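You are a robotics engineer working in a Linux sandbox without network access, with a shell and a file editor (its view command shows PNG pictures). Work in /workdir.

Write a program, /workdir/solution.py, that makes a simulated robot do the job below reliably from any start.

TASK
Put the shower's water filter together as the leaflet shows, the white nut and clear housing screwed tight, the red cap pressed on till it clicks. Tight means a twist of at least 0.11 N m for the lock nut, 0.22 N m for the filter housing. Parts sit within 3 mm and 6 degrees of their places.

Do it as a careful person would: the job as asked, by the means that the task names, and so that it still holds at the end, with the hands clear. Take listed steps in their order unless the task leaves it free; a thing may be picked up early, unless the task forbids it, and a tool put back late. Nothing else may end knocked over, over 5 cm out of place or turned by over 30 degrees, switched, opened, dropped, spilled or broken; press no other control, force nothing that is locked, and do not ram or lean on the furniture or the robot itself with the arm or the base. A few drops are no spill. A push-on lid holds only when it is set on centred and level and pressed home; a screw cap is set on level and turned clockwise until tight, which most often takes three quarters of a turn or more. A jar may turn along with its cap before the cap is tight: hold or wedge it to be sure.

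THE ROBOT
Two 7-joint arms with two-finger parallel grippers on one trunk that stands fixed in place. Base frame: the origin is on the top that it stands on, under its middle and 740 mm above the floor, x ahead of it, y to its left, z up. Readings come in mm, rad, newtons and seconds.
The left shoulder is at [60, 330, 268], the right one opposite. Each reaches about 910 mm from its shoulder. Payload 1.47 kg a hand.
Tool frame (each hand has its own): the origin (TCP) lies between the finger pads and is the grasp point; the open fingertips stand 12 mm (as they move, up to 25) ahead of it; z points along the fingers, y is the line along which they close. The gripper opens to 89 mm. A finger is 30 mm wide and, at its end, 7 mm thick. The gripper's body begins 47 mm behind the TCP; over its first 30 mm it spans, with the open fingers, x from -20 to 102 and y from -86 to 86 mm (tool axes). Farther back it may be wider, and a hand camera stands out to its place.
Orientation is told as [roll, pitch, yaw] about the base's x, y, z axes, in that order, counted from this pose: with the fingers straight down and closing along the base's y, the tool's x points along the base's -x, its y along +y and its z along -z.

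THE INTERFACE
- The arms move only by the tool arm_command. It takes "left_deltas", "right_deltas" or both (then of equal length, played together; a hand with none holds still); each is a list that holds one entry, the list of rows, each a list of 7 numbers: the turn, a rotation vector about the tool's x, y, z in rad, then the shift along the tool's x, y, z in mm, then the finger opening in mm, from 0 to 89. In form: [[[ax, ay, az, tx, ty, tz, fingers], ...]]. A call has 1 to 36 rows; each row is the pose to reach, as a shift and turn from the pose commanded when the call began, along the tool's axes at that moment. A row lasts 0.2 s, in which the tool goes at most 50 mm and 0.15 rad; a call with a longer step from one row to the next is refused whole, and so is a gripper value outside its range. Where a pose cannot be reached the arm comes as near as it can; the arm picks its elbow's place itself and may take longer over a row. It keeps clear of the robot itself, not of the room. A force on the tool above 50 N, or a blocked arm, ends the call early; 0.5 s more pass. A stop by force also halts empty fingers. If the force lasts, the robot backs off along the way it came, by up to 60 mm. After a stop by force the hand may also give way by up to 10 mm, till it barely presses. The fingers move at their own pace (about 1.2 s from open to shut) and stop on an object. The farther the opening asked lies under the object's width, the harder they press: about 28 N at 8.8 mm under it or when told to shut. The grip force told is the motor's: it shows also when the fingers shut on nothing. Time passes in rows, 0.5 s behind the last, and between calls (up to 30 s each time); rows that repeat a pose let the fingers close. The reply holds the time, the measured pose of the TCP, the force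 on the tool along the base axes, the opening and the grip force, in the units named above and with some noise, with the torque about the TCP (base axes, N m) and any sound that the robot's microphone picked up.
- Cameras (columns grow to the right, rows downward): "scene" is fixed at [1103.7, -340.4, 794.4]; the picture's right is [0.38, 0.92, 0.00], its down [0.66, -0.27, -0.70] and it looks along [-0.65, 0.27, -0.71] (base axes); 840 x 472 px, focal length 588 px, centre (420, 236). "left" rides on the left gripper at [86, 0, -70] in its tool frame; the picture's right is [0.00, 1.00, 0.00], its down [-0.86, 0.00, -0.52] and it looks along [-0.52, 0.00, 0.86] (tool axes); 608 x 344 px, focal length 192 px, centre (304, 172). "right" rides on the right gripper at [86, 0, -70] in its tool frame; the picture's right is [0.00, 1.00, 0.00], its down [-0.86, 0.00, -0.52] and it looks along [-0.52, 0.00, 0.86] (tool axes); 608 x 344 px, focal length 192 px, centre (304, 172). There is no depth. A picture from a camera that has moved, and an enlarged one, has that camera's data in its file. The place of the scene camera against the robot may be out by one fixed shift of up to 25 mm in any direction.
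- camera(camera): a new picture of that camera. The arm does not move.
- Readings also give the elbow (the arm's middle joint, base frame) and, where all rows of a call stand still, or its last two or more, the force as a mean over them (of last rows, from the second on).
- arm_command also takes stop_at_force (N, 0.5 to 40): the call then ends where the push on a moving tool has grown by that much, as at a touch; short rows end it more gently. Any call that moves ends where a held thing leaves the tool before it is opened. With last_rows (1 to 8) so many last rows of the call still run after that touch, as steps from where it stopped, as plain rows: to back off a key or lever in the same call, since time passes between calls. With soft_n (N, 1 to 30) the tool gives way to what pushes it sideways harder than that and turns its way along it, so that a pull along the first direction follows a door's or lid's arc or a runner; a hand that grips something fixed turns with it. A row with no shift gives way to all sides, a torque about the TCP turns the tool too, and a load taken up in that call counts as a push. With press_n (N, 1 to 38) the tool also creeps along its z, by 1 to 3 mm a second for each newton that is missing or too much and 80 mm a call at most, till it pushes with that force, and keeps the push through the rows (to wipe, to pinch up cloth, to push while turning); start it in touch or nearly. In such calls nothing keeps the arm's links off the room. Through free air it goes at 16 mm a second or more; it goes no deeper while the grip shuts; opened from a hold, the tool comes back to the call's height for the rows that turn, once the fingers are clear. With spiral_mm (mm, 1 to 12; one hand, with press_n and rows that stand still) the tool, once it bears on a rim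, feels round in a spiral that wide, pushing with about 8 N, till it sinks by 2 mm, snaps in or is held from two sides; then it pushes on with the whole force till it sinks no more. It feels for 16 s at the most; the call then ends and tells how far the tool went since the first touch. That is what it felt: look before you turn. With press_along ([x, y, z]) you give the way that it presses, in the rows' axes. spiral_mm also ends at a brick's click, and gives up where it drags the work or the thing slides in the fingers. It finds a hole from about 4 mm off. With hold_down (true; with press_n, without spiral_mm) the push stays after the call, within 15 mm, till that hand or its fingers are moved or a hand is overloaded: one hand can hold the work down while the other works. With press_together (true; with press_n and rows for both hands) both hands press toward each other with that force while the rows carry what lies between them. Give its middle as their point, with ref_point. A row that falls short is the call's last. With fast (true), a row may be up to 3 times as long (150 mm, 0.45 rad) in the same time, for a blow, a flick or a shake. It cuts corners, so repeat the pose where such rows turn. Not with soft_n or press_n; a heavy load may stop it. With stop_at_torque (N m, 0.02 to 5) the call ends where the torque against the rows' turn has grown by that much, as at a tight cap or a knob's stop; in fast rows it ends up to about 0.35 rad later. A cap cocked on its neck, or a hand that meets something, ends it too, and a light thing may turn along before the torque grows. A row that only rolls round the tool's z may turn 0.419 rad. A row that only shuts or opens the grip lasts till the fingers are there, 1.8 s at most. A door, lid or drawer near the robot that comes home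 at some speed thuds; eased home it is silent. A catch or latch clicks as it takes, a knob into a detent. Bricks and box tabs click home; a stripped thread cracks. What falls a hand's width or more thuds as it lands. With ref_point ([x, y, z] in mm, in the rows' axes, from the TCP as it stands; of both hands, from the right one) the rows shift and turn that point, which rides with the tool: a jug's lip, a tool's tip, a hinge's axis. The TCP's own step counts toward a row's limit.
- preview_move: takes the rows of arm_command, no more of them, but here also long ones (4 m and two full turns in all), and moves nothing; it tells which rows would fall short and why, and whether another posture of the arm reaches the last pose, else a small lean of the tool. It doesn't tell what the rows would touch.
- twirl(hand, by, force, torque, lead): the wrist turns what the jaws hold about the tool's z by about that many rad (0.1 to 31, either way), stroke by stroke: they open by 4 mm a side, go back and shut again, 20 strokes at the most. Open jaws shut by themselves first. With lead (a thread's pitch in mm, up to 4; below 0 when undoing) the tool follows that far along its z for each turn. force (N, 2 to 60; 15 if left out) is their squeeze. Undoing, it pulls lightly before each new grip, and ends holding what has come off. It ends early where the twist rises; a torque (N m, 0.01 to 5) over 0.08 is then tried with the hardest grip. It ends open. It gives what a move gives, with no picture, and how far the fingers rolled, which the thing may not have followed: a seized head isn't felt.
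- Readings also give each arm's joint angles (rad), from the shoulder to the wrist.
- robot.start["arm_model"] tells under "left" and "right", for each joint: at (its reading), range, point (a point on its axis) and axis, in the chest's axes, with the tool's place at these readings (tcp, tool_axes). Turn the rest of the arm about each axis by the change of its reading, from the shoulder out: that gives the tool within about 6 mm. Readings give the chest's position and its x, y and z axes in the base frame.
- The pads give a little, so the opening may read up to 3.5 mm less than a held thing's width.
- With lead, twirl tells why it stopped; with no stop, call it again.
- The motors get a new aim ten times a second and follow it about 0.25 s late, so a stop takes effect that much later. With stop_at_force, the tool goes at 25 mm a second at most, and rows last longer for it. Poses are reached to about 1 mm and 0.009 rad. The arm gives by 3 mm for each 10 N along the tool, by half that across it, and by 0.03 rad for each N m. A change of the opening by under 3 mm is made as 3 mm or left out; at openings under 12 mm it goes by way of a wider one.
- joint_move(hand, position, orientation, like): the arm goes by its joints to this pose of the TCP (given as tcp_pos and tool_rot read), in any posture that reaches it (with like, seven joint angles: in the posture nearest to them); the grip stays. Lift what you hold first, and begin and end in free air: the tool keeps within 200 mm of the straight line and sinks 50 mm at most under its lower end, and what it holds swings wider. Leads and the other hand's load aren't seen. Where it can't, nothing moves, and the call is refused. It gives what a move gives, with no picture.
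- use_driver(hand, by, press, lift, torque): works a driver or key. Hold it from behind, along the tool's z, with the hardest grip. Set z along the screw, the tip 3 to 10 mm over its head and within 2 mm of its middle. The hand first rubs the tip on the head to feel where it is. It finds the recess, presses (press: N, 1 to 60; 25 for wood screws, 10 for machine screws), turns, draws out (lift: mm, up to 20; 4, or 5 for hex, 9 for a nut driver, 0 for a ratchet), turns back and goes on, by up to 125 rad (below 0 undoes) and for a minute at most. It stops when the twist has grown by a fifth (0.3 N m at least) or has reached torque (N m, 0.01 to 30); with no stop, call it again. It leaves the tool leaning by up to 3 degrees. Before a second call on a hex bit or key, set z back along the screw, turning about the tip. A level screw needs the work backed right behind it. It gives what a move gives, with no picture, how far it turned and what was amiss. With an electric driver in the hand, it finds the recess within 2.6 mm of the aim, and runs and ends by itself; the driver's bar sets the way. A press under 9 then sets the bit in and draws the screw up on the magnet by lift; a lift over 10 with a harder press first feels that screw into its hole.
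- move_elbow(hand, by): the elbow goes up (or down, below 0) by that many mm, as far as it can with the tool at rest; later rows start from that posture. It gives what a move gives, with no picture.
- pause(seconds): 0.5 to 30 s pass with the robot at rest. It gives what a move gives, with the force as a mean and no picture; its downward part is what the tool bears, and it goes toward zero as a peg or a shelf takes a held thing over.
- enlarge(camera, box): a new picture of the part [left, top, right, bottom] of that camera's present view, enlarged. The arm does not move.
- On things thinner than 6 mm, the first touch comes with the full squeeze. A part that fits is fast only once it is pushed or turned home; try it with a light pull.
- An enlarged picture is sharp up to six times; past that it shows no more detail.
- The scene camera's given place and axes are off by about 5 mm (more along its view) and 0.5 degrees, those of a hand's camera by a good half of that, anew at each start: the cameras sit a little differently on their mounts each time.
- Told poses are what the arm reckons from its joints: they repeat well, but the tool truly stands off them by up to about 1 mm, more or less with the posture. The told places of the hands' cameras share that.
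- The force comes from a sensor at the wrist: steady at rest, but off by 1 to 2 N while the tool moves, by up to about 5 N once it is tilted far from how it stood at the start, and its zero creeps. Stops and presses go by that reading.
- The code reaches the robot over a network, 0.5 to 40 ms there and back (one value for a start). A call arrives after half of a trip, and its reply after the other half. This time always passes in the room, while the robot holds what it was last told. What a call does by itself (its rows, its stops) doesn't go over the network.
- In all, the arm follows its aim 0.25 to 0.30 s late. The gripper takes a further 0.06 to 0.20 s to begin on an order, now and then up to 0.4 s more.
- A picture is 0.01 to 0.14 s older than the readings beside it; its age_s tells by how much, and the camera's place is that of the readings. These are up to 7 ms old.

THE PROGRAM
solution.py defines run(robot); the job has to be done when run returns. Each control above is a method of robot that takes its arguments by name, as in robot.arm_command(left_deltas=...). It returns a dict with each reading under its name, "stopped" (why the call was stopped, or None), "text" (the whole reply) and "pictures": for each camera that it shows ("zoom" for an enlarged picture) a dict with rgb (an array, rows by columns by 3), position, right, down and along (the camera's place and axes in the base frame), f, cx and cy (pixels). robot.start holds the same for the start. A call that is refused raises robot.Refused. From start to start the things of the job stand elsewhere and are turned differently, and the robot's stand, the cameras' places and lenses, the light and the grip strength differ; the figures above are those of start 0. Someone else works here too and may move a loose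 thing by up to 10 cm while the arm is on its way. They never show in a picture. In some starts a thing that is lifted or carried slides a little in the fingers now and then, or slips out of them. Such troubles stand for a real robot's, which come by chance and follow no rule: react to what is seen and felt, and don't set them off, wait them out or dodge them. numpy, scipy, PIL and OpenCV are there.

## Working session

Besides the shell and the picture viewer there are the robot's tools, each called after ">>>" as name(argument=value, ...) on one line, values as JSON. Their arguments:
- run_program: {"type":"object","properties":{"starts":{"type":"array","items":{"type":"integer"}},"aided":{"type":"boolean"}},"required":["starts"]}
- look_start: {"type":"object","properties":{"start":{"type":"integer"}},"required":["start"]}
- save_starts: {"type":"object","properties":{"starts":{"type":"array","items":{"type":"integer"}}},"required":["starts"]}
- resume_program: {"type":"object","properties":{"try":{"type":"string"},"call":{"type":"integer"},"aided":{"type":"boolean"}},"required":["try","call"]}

Start 0 reads:
t: 0.0
left_tcp_pos: [462.9, -4.6, 282.3]
left_tool_rot: [0.0, -0.002, -0.002]
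left_contact_force: [0.0, 0.0, 0.0]
left_wrist_torque: [0.0, 0.0, 0.0]
left_gripper_width: 88.8
left_grip_force: 0.2
left_joint angles: [0.428, 0.161, 0.29, 1.696, -0.049, 1.292, -2.416]
left_elbow: [141.9, 276.0, 549.0]
right_tcp_pos: [417.3, -396.3, 330.9]
right_tool_rot: [0.0, 0.0, 0.0]
right_contact_force: [0.0, 0.0, 0.0]
right_wrist_torque: [0.0, 0.0, 0.0]
right_gripper_width: 88.8
right_grip_force: 0.0
right_joint angles: [-1.061, -0.534, 0.67, 2.117, 0.325, 1.464, 2.642]
right_elbow: [33.1, -215.1, 541.0]
chest position: [-0.1, 0.1, 267.9]
chest axes: [[1.0, 0.0, 0.0], [0.0, 1.0, 0.0], [0.0, 0.0, 1.0]]
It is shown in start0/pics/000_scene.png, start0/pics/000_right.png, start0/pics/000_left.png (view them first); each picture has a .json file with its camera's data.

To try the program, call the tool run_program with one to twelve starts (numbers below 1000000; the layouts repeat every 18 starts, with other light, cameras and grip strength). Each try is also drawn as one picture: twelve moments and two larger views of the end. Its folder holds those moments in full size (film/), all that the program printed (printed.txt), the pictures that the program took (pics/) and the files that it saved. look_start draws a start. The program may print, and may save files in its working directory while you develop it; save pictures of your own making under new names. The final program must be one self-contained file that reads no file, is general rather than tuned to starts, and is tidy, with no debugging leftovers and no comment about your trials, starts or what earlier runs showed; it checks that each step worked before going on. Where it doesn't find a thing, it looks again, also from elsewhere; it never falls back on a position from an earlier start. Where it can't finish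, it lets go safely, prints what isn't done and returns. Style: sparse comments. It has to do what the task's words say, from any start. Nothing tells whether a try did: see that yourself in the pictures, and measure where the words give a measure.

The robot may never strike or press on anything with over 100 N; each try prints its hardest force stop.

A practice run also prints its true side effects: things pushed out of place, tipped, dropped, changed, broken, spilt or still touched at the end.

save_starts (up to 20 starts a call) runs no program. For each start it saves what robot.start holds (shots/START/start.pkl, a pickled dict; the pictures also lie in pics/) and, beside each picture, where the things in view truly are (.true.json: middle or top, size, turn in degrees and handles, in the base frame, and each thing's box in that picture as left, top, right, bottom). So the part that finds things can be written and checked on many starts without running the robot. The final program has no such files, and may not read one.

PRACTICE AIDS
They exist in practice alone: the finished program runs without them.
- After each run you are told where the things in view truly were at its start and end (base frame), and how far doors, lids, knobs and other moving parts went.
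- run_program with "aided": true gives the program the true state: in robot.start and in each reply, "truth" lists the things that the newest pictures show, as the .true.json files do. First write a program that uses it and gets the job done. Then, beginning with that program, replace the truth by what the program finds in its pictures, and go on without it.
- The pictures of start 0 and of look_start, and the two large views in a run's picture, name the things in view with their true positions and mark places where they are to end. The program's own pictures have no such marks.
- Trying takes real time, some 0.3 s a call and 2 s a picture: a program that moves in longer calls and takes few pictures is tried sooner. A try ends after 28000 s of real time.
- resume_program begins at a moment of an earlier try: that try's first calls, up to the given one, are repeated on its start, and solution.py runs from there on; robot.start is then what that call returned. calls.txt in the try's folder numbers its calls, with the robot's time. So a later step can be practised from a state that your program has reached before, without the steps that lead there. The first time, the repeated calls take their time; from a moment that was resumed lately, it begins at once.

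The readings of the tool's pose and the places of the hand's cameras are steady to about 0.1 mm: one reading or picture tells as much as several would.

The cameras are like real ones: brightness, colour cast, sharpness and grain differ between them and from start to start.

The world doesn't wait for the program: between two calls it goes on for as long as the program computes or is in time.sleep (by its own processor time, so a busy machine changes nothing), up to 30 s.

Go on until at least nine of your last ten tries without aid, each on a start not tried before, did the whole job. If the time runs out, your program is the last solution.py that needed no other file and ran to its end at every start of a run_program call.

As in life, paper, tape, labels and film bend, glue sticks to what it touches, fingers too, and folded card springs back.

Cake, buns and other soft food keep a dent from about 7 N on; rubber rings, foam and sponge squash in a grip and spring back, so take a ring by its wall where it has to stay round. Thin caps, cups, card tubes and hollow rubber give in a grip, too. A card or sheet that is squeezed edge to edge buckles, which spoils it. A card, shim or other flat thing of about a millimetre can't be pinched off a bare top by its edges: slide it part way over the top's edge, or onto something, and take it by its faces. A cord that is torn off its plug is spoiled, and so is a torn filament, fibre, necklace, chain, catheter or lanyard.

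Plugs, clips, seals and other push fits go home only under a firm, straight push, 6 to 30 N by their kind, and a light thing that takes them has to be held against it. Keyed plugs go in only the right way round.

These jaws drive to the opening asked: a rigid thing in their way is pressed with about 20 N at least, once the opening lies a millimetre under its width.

```bash
cd /workdir; ls -laR . | head -50; for f in start0/pics/*.json; do echo $f; cat $f; echo; done; nproc; free -g; python3 -V
```

```text
.:
total 16
drwxr-xr-x  4 agent agent 4096 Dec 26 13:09 .
drwxr-xr-x 22 root  root  4096 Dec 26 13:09 ..
drwxr-xr-x  2 agent agent 4096 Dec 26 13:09 pics
drwxr-xr-x  3 agent agent 4096 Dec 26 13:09 start0

./pics:
total 8
drwxr-xr-x 2 agent agent 4096 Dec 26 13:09 .
drwxr-xr-x 4 agent agent 4096 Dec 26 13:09 ..

./start0:
total 12
drwxr-xr-x 3 agent agent 4096 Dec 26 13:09 .
drwxr-xr-x 4 agent agent 4096 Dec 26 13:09 ..
drwxr-xr-x 2 agent agent 4096 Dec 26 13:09 pics

./start0/pics:
total 1304
drwxr-xr-x 2 agent agent   4096 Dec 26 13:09 .
drwxr-xr-x 3 agent agent   4096 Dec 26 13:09 ..
-rw-r--r-- 1 agent agent    191 Jan  1  1970 000_left.json
-rw-r--r-- 1 agent agent 336378 Jan  1  1970 000_left.png
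-rw-r--r-- 1 agent agent    193 Jan  1  1970 000_right.json
-rw-r--r-- 1 agent agent 287586 Jan  1  1970 000_right.png
-rw-r--r-- 1 agent agent    195 Jan  1  1970 000_scene.json
-rw-r--r-- 1 agent agent 681435 Jan  1  1970 000_scene.png
start0/pics/000_left.json
{"position": [376.2, -3.1, 352.0], "right": [0.002, 1.0, 0.0002], "down": [0.8561, -0.0018, 0.5168], "along": [0.5168, -0.0009, -0.8561], "f": 191.7, "cx": 304.0, "cy": 172.0, "age_s": 0.036}
start0/pics/000_right.json
{"position": [331.4, -396.8, 399.9], "right": [0.0001, 1.0, 0.0004], "down": [0.8564, -0.0003, 0.5163], "along": [0.5163, 0.0003, -0.8564], "f": 191.7, "cx": 304.0, "cy": 172.0, "age_s": 0.032}
start0/pics/000_scene.json
{"position": [1103.7, -340.4, 794.4], "right": [0.3808, 0.9247, 0.0], "down": [0.6605, -0.272, -0.6998], "along": [-0.6471, 0.2665, -0.7143], "f": 588.1, "cx": 420.0, "cy": 236.0, "age_s": 0.048}
2
               total        used        free      shared  buff/cache   available
Mem:               3           0           3           0           0           3
Swap:              0           0           0
Python 3.13.15
```

View /workdir/start0/pics/000_scene.png

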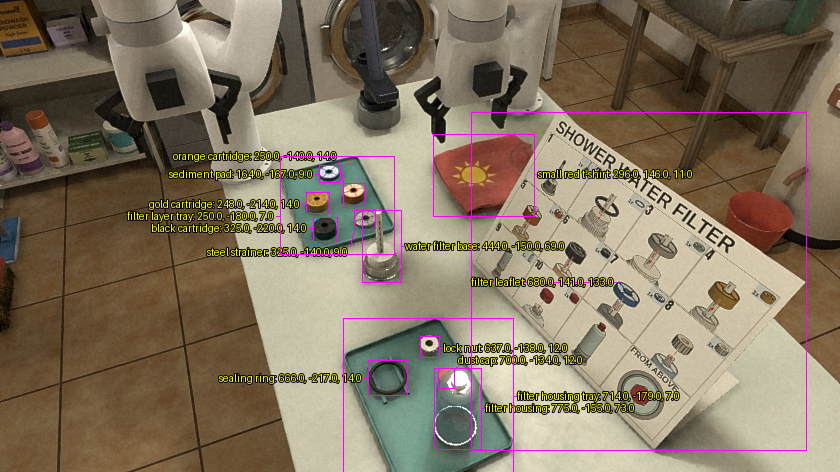

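View /workdir/start0/pics/000_right.png

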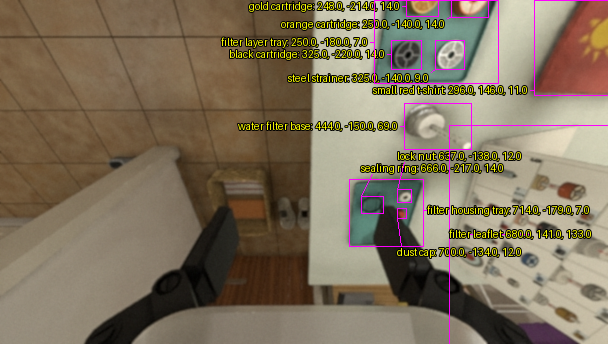

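View /workdir/start0/pics/000_left.png

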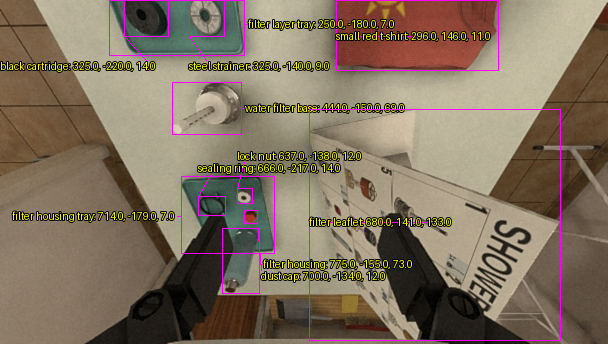

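>>> save_starts(starts=[0,1,2,3,4,5,6,7,8,9,10,11,12,13,14,15,16,17])

```text
shots/0: start.pkl, pics/000_scene.true.json, pics/000_right.true.json, pics/000_left.true.json
shots/1: start.pkl, pics/000_scene.true.json, pics/000_right.true.json, pics/000_left.true.json
shots/2: start.pkl, pics/000_scene.true.json, pics/000_right.true.json, pics/000_left.true.json
shots/3: start.pkl, pics/000_scene.true.json, pics/000_right.true.json, pics/000_left.true.json
shots/4: start.pkl, pics/000_scene.true.json, pics/000_right.true.json, pics/000_left.true.json
shots/5: start.pkl, pics/000_scene.true.json, pics/000_right.true.json, pics/000_left.true.json
shots/6: start.pkl, pics/000_scene.true.json, pics/000_right.true.json, pics/000_left.true.json
shots/7: start.pkl, pics/000_scene.true.json, pics/000_right.true.json, pics/000_left.true.json
shots/8: start.pkl, pics/000_scene.true.json, pics/000_right.true.json, pics/000_left.true.json
shots/9: start.pkl, pics/000_scene.true.json, pics/000_right.true.json, pics/000_left.true.json
shots/10: start.pkl, pics/000_scene.true.json, pics/000_right.true.json, pics/000_left.true.json
shots/11: start.pkl, pics/000_scene.true.json, pics/000_right.true.json, pics/000_left.true.json
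shots/12: start.pkl, pics/000_scene.true.json, pics/000_right.true.json, pics/000_left.true.json
shots/13: start.pkl, pics/000_scene.true.json, pics/000_right.true.json, pics/000_left.true.json
shots/14: start.pkl, pics/000_scene.true.json, pics/000_right.true.json, pics/000_left.true.json
shots/15: start.pkl, pics/000_scene.true.json, pics/000_right.true.json, pics/000_left.true.json
shots/16: start.pkl, pics/000_scene.true.json, pics/000_right.true.json, pics/000_left.true.json
shots/17: start.pkl, pics/000_scene.true.json, pics/000_right.true.json, pics/000_left.true.json
```

```bash
cd /workdir; ls shots/0 shots/0/pics; cat shots/0/pics/000_scene.true.json; echo; python3 -c "
import pickle,pprint
d=pickle.load(open('shots/0/start.pkl','rb'))
for k,v in d.items():
    if k=='pictures':
        for c,p in v.items(): print(c,{a:(b if a!='rgb' else b.shape) for a,b in p.items()})
    else: print(k,':',v)
"
python3 -c "
from PIL import Image
for b in range(3):
    W=Image.new('RGB',(1680,472*3))
    for i in range(6):
        W.paste(Image.open(f'shots/{b*6+i}/pics/000_scene.png'),((i%2)*840,(i//2)*472))
    W.save(f'/tmp/m{b}.png')
"
```

```text
shots/0:
pics
start.pkl

shots/0/pics:
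000_left.json
000_left.png
000_left.true.json
000_right.json
000_right.png
000_right.true.json
000_scene.json
000_scene.png
000_scene.true.json
{"time_s": 0.0, "things": [{"name": "water filter base", "centre": [444.0, -150.0, 69.0], "size": [70.0, 70.0, 137.0], "yaw": -3.0, "tilt": 0, "foot_top_z": [0.0, 137.0], "box": [362, 210, 401, 282]}, {"name": "sealing ring", "centre": [666.0, -217.0, 14.0], "size": [58.0, 57.0, 6.0], "yaw": 93.0, "tilt": 0, "foot_top_z": [11.0, 17.0], "box": [368, 360, 407, 395]}, {"name": "steel strainer", "centre": [325.0, -140.0, 9.0], "size": [43.0, 41.0, 10.0], "yaw": 90.0, "tilt": 0, "foot_top_z": [4.0, 14.0], "box": [354, 210, 375, 229]}, {"name": "gold cartridge", "centre": [248.0, -214.0, 14.0], "size": [43.0, 41.0, 20.0], "yaw": -149.0, "tilt": 0, "foot_top_z": [4.0, 24.0], "box": [306, 192, 329, 213]}, {"name": "orange cartridge", "centre": [250.0, -140.0, 14.0], "size": [43.0, 41.0, 20.0], "yaw": 90.0, "tilt": 0, "foot_top_z": [4.0, 24.0], "box": [343, 183, 365, 205]}, {"name": "black cartridge", "centre": [325.0, -220.0, 14.0], "size": [43.0, 41.0, 20.0], "yaw": 90.0, "tilt": 0, "foot_top_z": [4.0, 24.0], "box": [313, 217, 337, 241]}, {"name": "sediment pad", "centre": [164.0, -167.0, 9.0], "size": [43.0, 41.0, 10.0], "yaw": -54.0, "tilt": 0, "foot_top_z": [4.0, 14.0], "box": [319, 165, 340, 182]}, {"name": "lock nut", "centre": [637.0, -138.0, 12.0], "size": [29.0, 28.0, 16.0], "yaw": 93.0, "tilt": 0, "foot_top_z": [4.0, 20.0], "box": [420, 336, 439, 357]}, {"name": "filter housing", "centre": [775.0, -155.0, 73.0], "size": [57.0, 56.0, 138.0], "yaw": 93.0, "tilt": 0, "foot_top_z": [4.0, 142.0], "box": [434, 368, 481, 449]}, {"name": "dust cap", "centre": [700.0, -134.0, 12.0], "size": [27.0, 27.0, 16.0], "yaw": 93.0, "tilt": 0, "foot_top_z":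 [4.0, 20.0], "box": [438, 368, 454, 388]}, {"name": "filter leaflet", "centre": [680.0, 141.0, 133.0], "size": [420.0, 193.0, 265.0], "yaw": 12.0, "tilt": 0, "foot_top_z": [0.0, 265.0], "box": [471, 112, 806, 450]}, {"name": "small red t-shirt", "centre": [296.0, 146.0, 11.0], "corners": [[386.0, 46.0, 17.0], [393.0, 249.0, 2.0], [201.0, 246.0, 10.0], [208.0, 51.0, 19.0]], "top_z": 34.0, "own_corners": [[269.0, 255.0, 12.0], [343.0, 255.0, 8.0], [362.0, 176.0, 9.0], [231.0, 174.0, 11.0]], "lies_open": 0.27, "neck": [291.0, 258.0, 8.0], "box": [433, 134, 534, 216]}, {"name": "filter layer tray", "centre": [250.0, -180.0, 7.0], "size": [240.0, 170.0, 13.0], "yaw": 0.0, "tilt": 0, "foot_top_z": [0.0, 13.0], "box": [280, 156, 394, 254]}, {"name": "filter housing tray", "centre": [714.0, -179.0, 7.0], "size": [240.0, 170.0, 13.0], "yaw": 3.0, "tilt": 0, "foot_top_z": [0.0, 13.0], "box": [343, 318, 513, 472]}]}
stopped : None
text : t: 0.0
left_tcp_pos: [462.9, -4.6, 282.3]
left_tool_rot: [0.0, -0.002, -0.002]
left_contact_force: [0.0, 0.0, 0.0]
left_wrist_torque: [0.0, 0.0, 0.0]
left_gripper_width: 88.8
left_grip_force: 0.2
left_joint angles: [0.428, 0.161, 0.29, 1.696, -0.049, 1.292, -2.416]
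left_elbow: [141.9, 276.0, 549.0]
right_tcp_pos: [417.3, -396.3, 330.9]
right_tool_rot: [0.0, 0.0, 0.0]
right_contact_force: [0.0, 0.0, 0.0]
right_wrist_torque: [0.0, 0.0, 0.0]
right_gripper_width: 88.8
right_grip_force: 0.0
right_joint angles: [-1.061, -0.534, 0.67, 2.117, 0.325, 1.464, 2.642]
right_elbow: [33.1, -215.1, 541.0]
chest position: [-0.1, 0.1, 267.9]
chest axes: [[1.0, 0.0, 0.0], [0.0, 1.0, 0.0], [0.0, 0.0, 1.0]]
t : 0.0
left_tcp_pos : [462.9, -4.6, 282.3]
left_tool_rot : [0.0, -0.002, -0.002]
left_contact_force : [0.0, 0.0, 0.0]
left_wrist_torque : [0.0, 0.0, 0.0]
left_gripper_width : 88.8
left_grip_force : 0.2
left_joint angles : [0.428, 0.161, 0.29, 1.696, -0.049, 1.292, -2.416]
left_elbow : [141.9, 276.0, 549.0]
right_tcp_pos : [417.3, -396.3, 330.9]
right_tool_rot : [0.0, 0.0, 0.0]
right_contact_force : [0.0, 0.0, 0.0]
right_wrist_torque : [0.0, 0.0, 0.0]
right_gripper_width : 88.8
right_grip_force : 0.0
right_joint angles : [-1.061, -0.534, 0.67, 2.117, 0.325, 1.464, 2.642]
right_elbow : [33.1, -215.1, 541.0]
chest position : [-0.1, 0.1, 267.9]
chest axes : [[1.0, 0.0, 0.0], [0.0, 1.0, 0.0], [0.0, 0.0, 1.0]]
scene {'position': array([1103.7, -340.4,  794.4]), 'right': array([0.3808, 0.9247, 0.    ]), 'down': array([ 0.6605, -0.272 , -0.6998]), 'along': array([-0.6471,  0.2665, -0.7143]), 'f': 588.1, 'cx': 420.0, 'cy': 236.0, 'age_s': 0.048, 'rgb': (472, 840, 3)}
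right {'position': array([ 331.4, -396.8,  399.9]), 'right': array([1.e-04, 1.e+00, 4.e-04]), 'down': array([ 8.564e-01, -3.000e-04,  5.163e-01]), 'along': array([ 5.163e-01,  3.000e-04, -8.564e-01]), 'f': 191.7, 'cx': 304.0, 'cy': 172.0, 'age_s': 0.032, 'rgb': (344, 608, 3)}
left {'position': array([376.2,  -3.1, 352. ]), 'right': array([2.e-03, 1.e+00, 2.e-04]), 'down': array([ 0.8561, -0.0018,  0.5168]), 'along': array([ 0.5168, -0.0009, -0.8561]), 'f': 191.7, 'cx': 304.0, 'cy': 172.0, 'age_s': 0.036, 'rgb': (344, 608, 3)}
arm_model : {'left': {'at': [0.42813, 0.16092, 0.28972, 1.69629, -0.04852, 1.29067, -2.41571], 'range': [[-3.05433, 3.05433], [-2.02458, 2.05949], [-3.05433, 3.05433], [-0.05236, 3.15905], [-3.05433, 3.05433], [-1.65806, 3.10669], [-3.05433, 3.05433]], 'point': [[60.0, 330.0, 0.0], [60.0, 330.0, 0.0], [102.7, 310.5, 289.2], [141.7, 276.2, 281.2], [405.9, 45.9, 261.1], [405.9, 45.9, 261.1], [462.8, -4.7, 164.1]], 'axis': [[0.0, 0.0, -1.0], [0.4152, 0.9097, 0.0], [-0.1458, 0.0665, -0.9871], [0.6545, 0.7547, -0.0458], [-0.7178, 0.6392, 0.2759], [0.6652, 0.7467, 0.0008], [-0.001, -0.0003, 1.0]], 'slides': [False, False, False, False, False, False, False], 'tcp': [462.9, -4.6, 14.3], 'tool_axes': [[-1.0, 0.0018, -0.001], [0.0018, 1.0, 0.0003], [0.001, 0.0003, -1.0]]}, 'right': {'at': [-1.06116, -0.53425, 0.66951, 2.11761, 0.32376, 1.46363, 2.64278], 'range': [[-3.05433, 3.05433], [-2.02458, 2.05949], [-3.05433, 3.05433], [-0.05236, 3.15905], [-3.05433, 3.05433], [-1.65806, 3.10669], [-3.05433, 3.05433]], 'point': [[60.0, -330.0, 0.0], [60.0, -330.0, 0.0], [-12.8, -199.8, 252.2], [32.9, -214.8, 273.2], [350.7, -359.8, 309.7], [350.7, -359.8, 309.7], [417.5, -396.2, 212.8]], 'axis': [[0.0, 0.0, 1.0], [0.8729, 0.4879, 0.0], [-0.2484, 0.4444, 0.8607], [0.4238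, 0.8488, -0.316], [0.8732, -0.4756, -0.1066], [0.4784, 0.8781, 0.0004], [0.0005, 0.0001, -1.0]], 'slides': [False, False, False, False, False, False, False], 'tcp': [417.5, -396.2, 63.0], 'tool_axes': [[-1.0, 0.0, -0.0005], [0.0, 1.0, 0.0001], [0.0005, 0.0001, -1.0]]}}
```

View /tmp/m0.png

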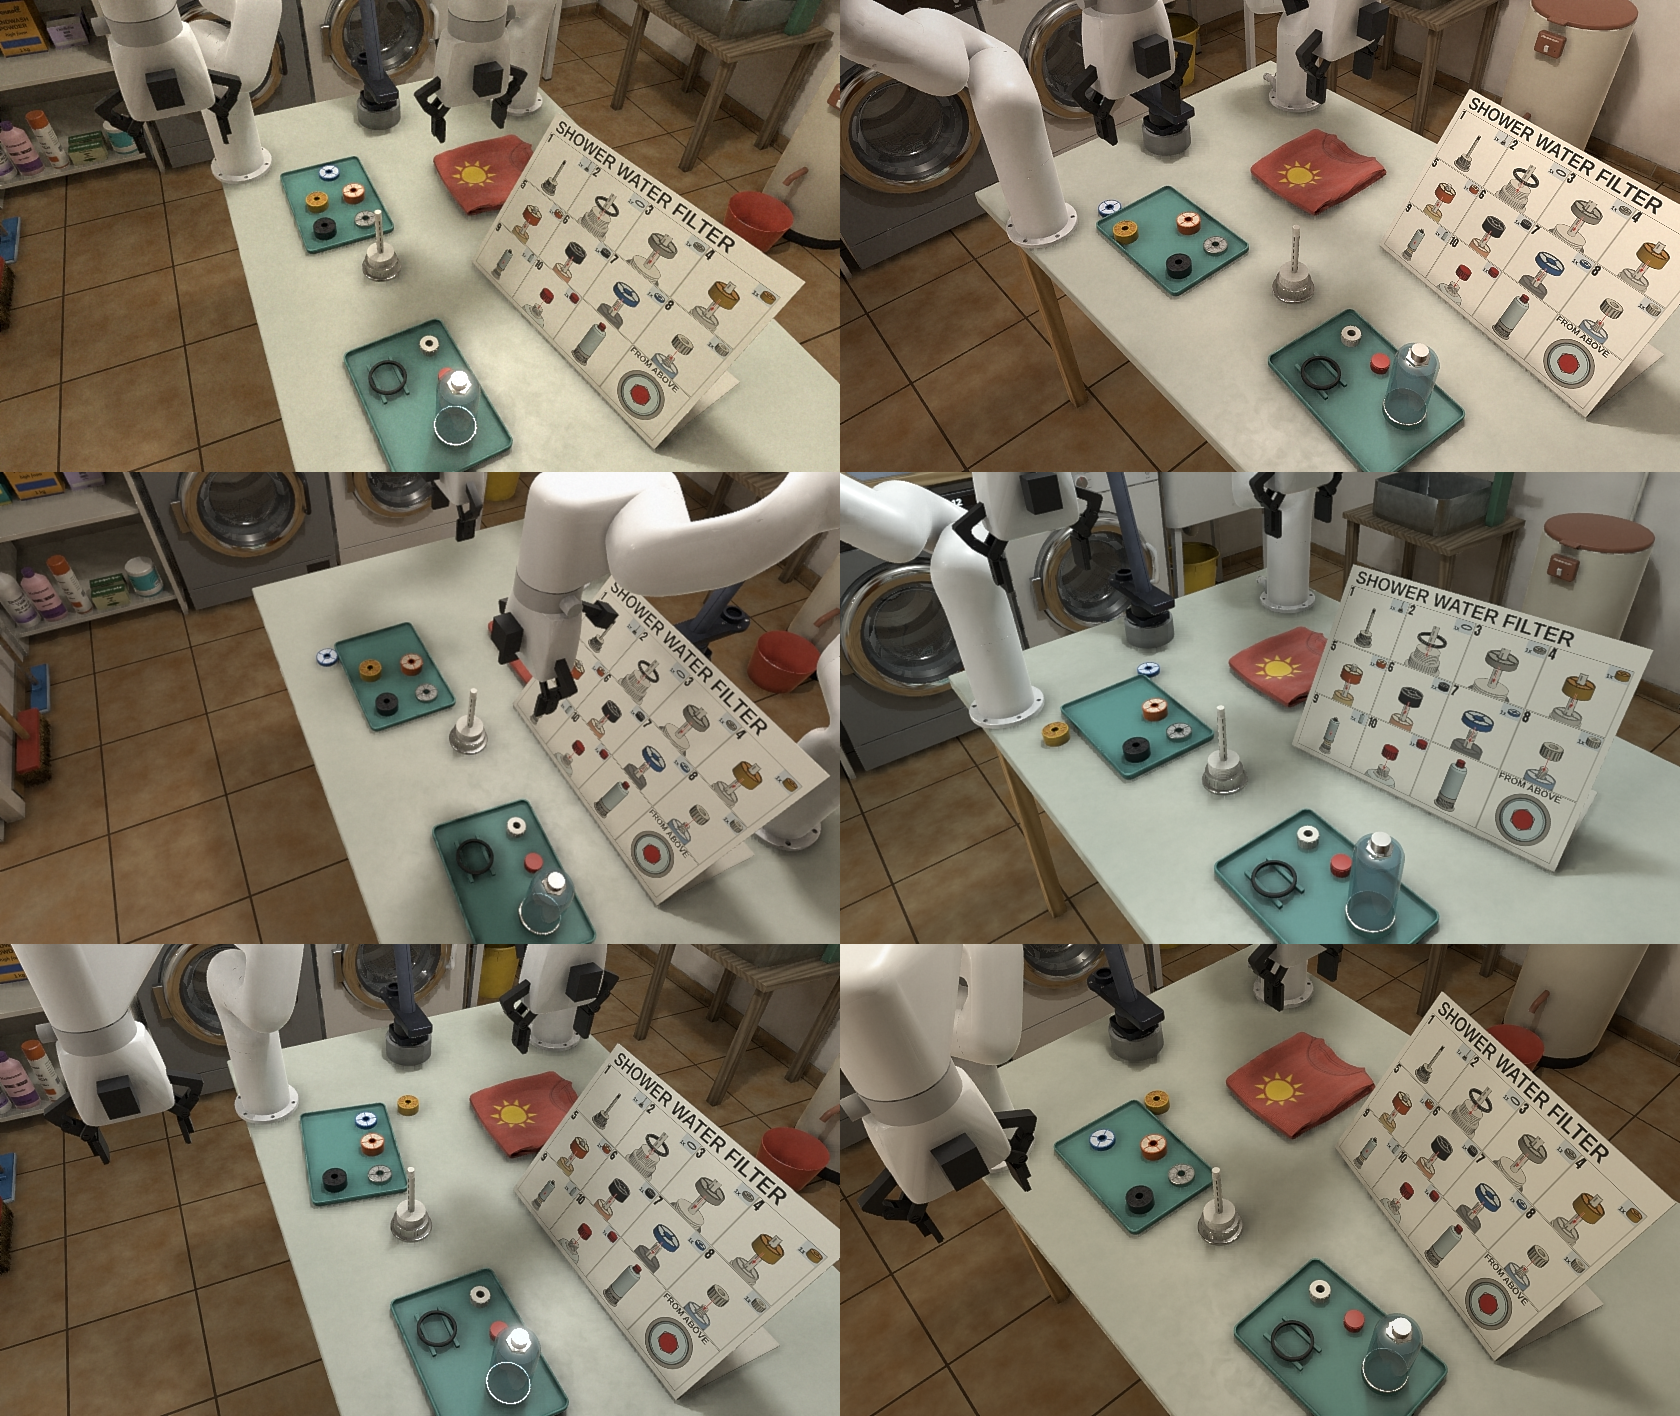

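View /tmp/m1.png

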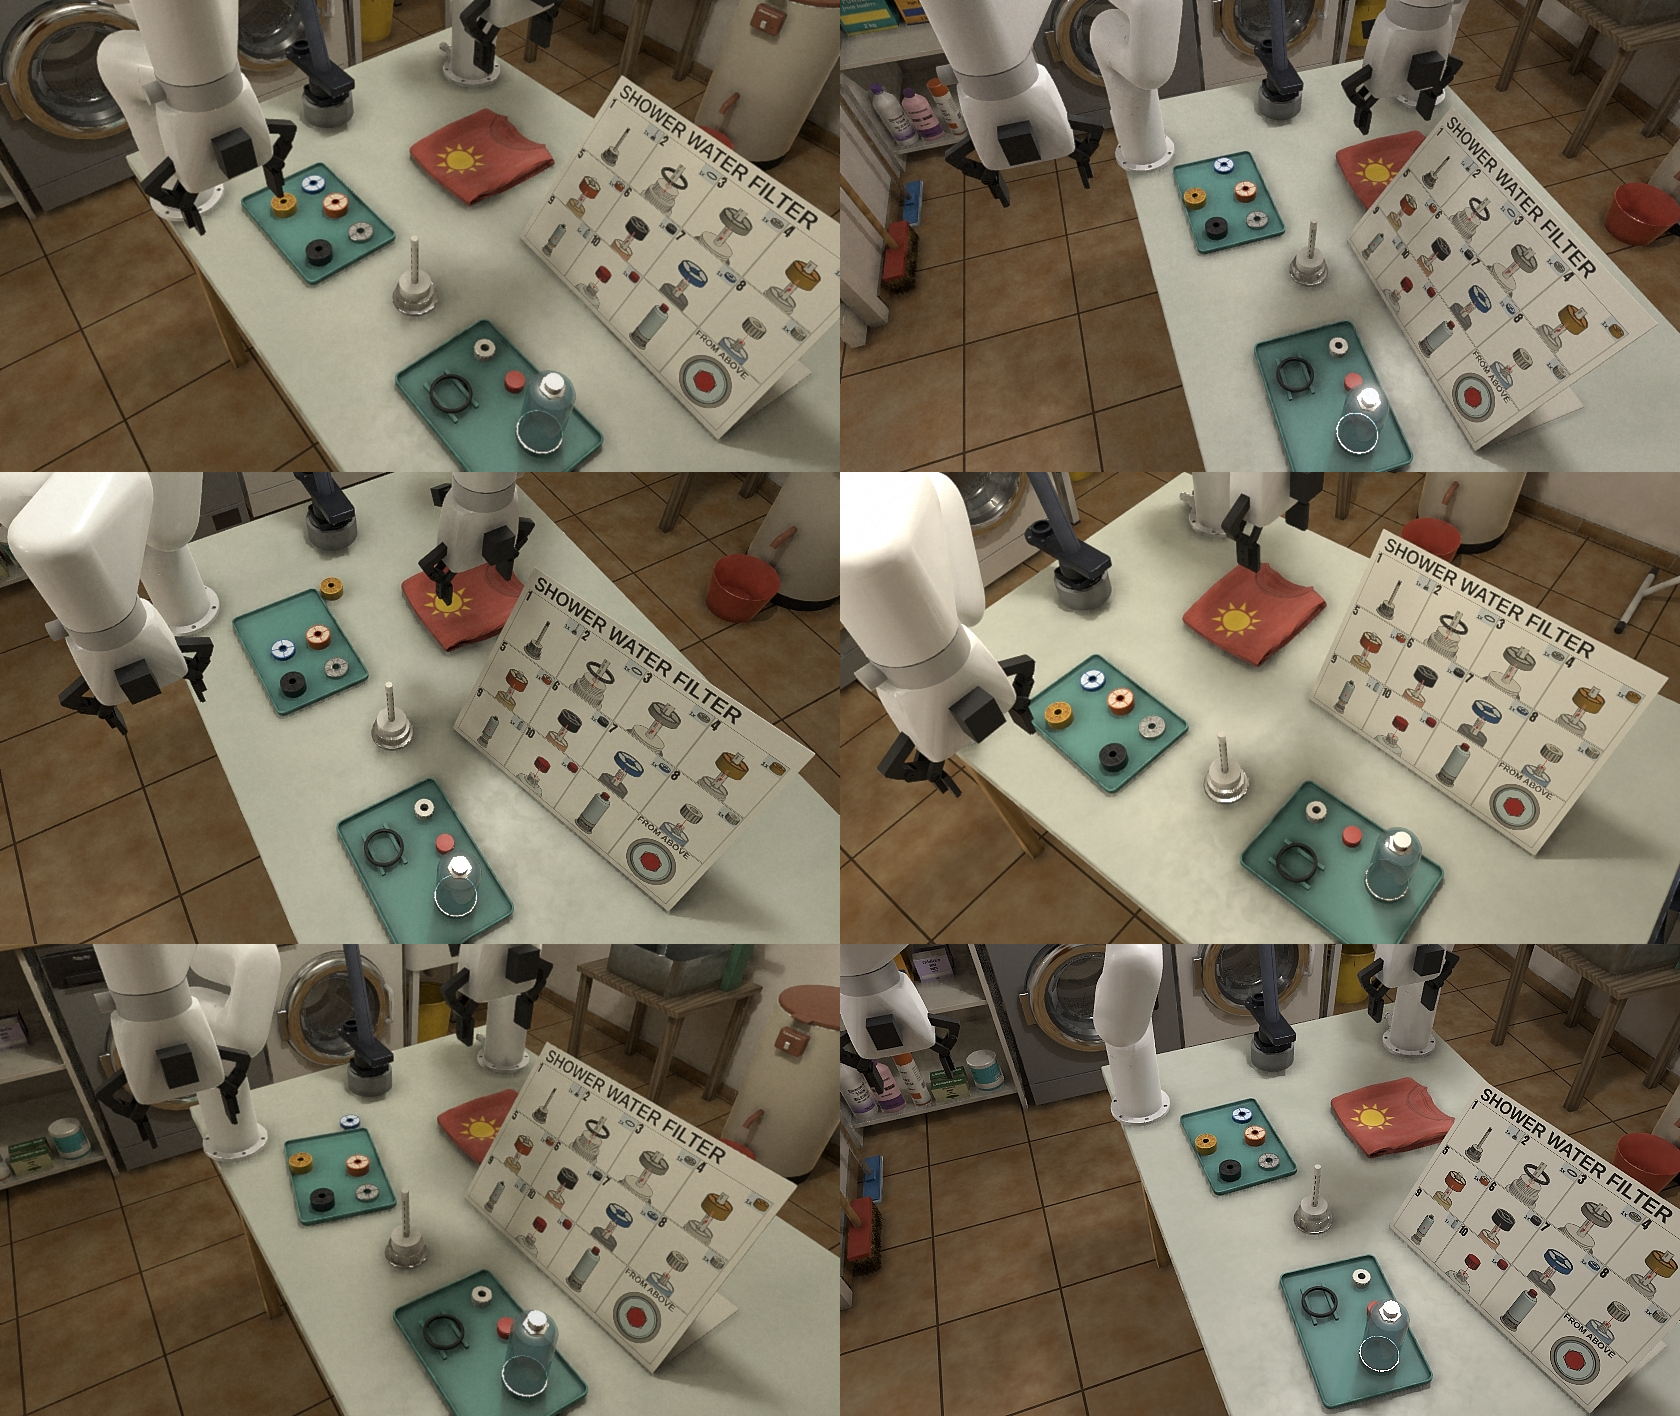

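View /tmp/m2.png

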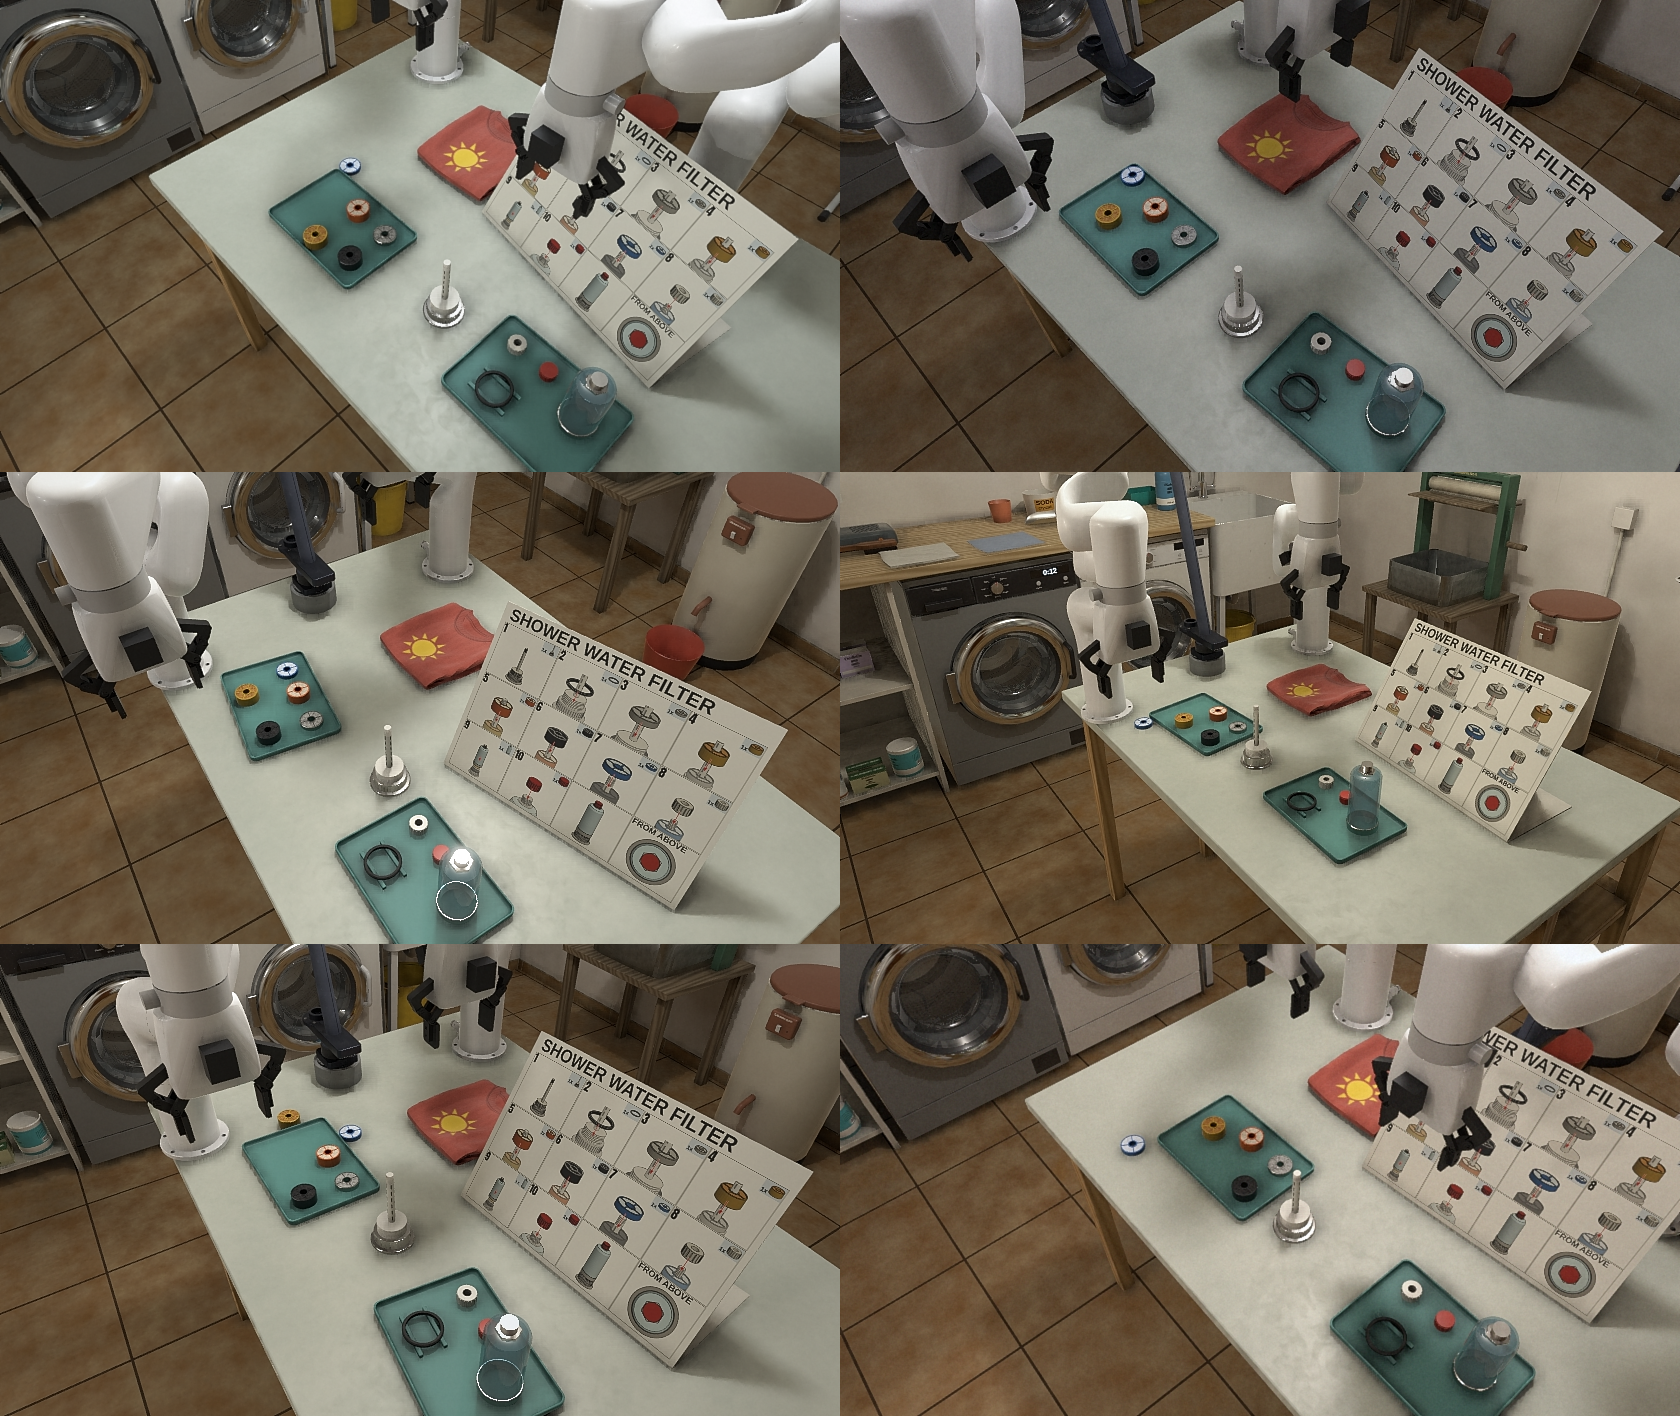

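```bash
cd /workdir; python3 -c "
import pickle,json,numpy as np
for s in range(18):
    d=pickle.load(open(f'shots/{s}/start.pkl','rb'))
    T={}
    for c in ['scene','left','right']:
        for t in json.load(open(f'shots/{s}/pics/000_{c}.true.json'))['things']: T[t['name']]=t
    print('==',s,'L',d['left_tcp_pos'],d['left_tool_rot'],'R',d['right_tcp_pos'],d['right_tool_rot'],'cam',d['scene']['position'],d['scene']['f'],d['left']['f'],d['right']['f'], d['chest position'])
    print('  ','; '.join(f\"{n.split()[0][:4]+n.split()[-1][:4]} {[int(x) for x in t['centre']]} {t.get('yaw')}\" for n,t in T.items()))
"

```

```text
Traceback (most recent call last):
  File "<string>", line 8, in <module>
    print('==',s,'L',d['left_tcp_pos'],d['left_tool_rot'],'R',d['right_tcp_pos'],d['right_tool_rot'],'cam',d['scene']['position'],d['scene']['f'],d['left']['f'],d['right']['f'], d['chest position'])
                                                                                                           ~^^^^^^^^^
KeyError: 'scene'
```

>>> look_start(start=2)

```text
t: 0.0
left_tcp_pos: [449.2, 111.0, 280.1]
left_tool_rot: [0.0, 0.0, 0.0]
left_contact_force: [0.0, 0.0, 0.0]
left_wrist_torque: [0.0, 0.0, 0.0]
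left_gripper_width: 88.8
left_grip_force: 0.0
left_joint angles: [0.571, -0.105, -0.056, 2.007, -0.007, 1.239, -2.625]
left_elbow: [79.0, 321.1, 565.0]
right_tcp_pos: [399.7, -233.3, 302.6]
right_tool_rot: [-0.003, -0.004, 0.002]
right_contact_force: [0.0, 0.0, 0.0]
right_wrist_torque: [0.0, 0.0, 0.0]
right_gripper_width: 88.8
right_grip_force: 0.0
right_joint angles: [1.335, -0.679, -0.785, 2.217, -0.468, 1.457, -2.414]
right_elbow: [60.1, -488.8, 519.1]
chest position: [0.1, 0.1, 267.9]
chest axes: [[1.0, 0.0, 0.0], [0.0, 1.0, 0.0], [0.0, 0.0, 1.0]]
pictures: runs/002_start2/pics/000_scene.png, runs/002_start2/pics/000_right.png, runs/002_start2/pics/000_left.png
```

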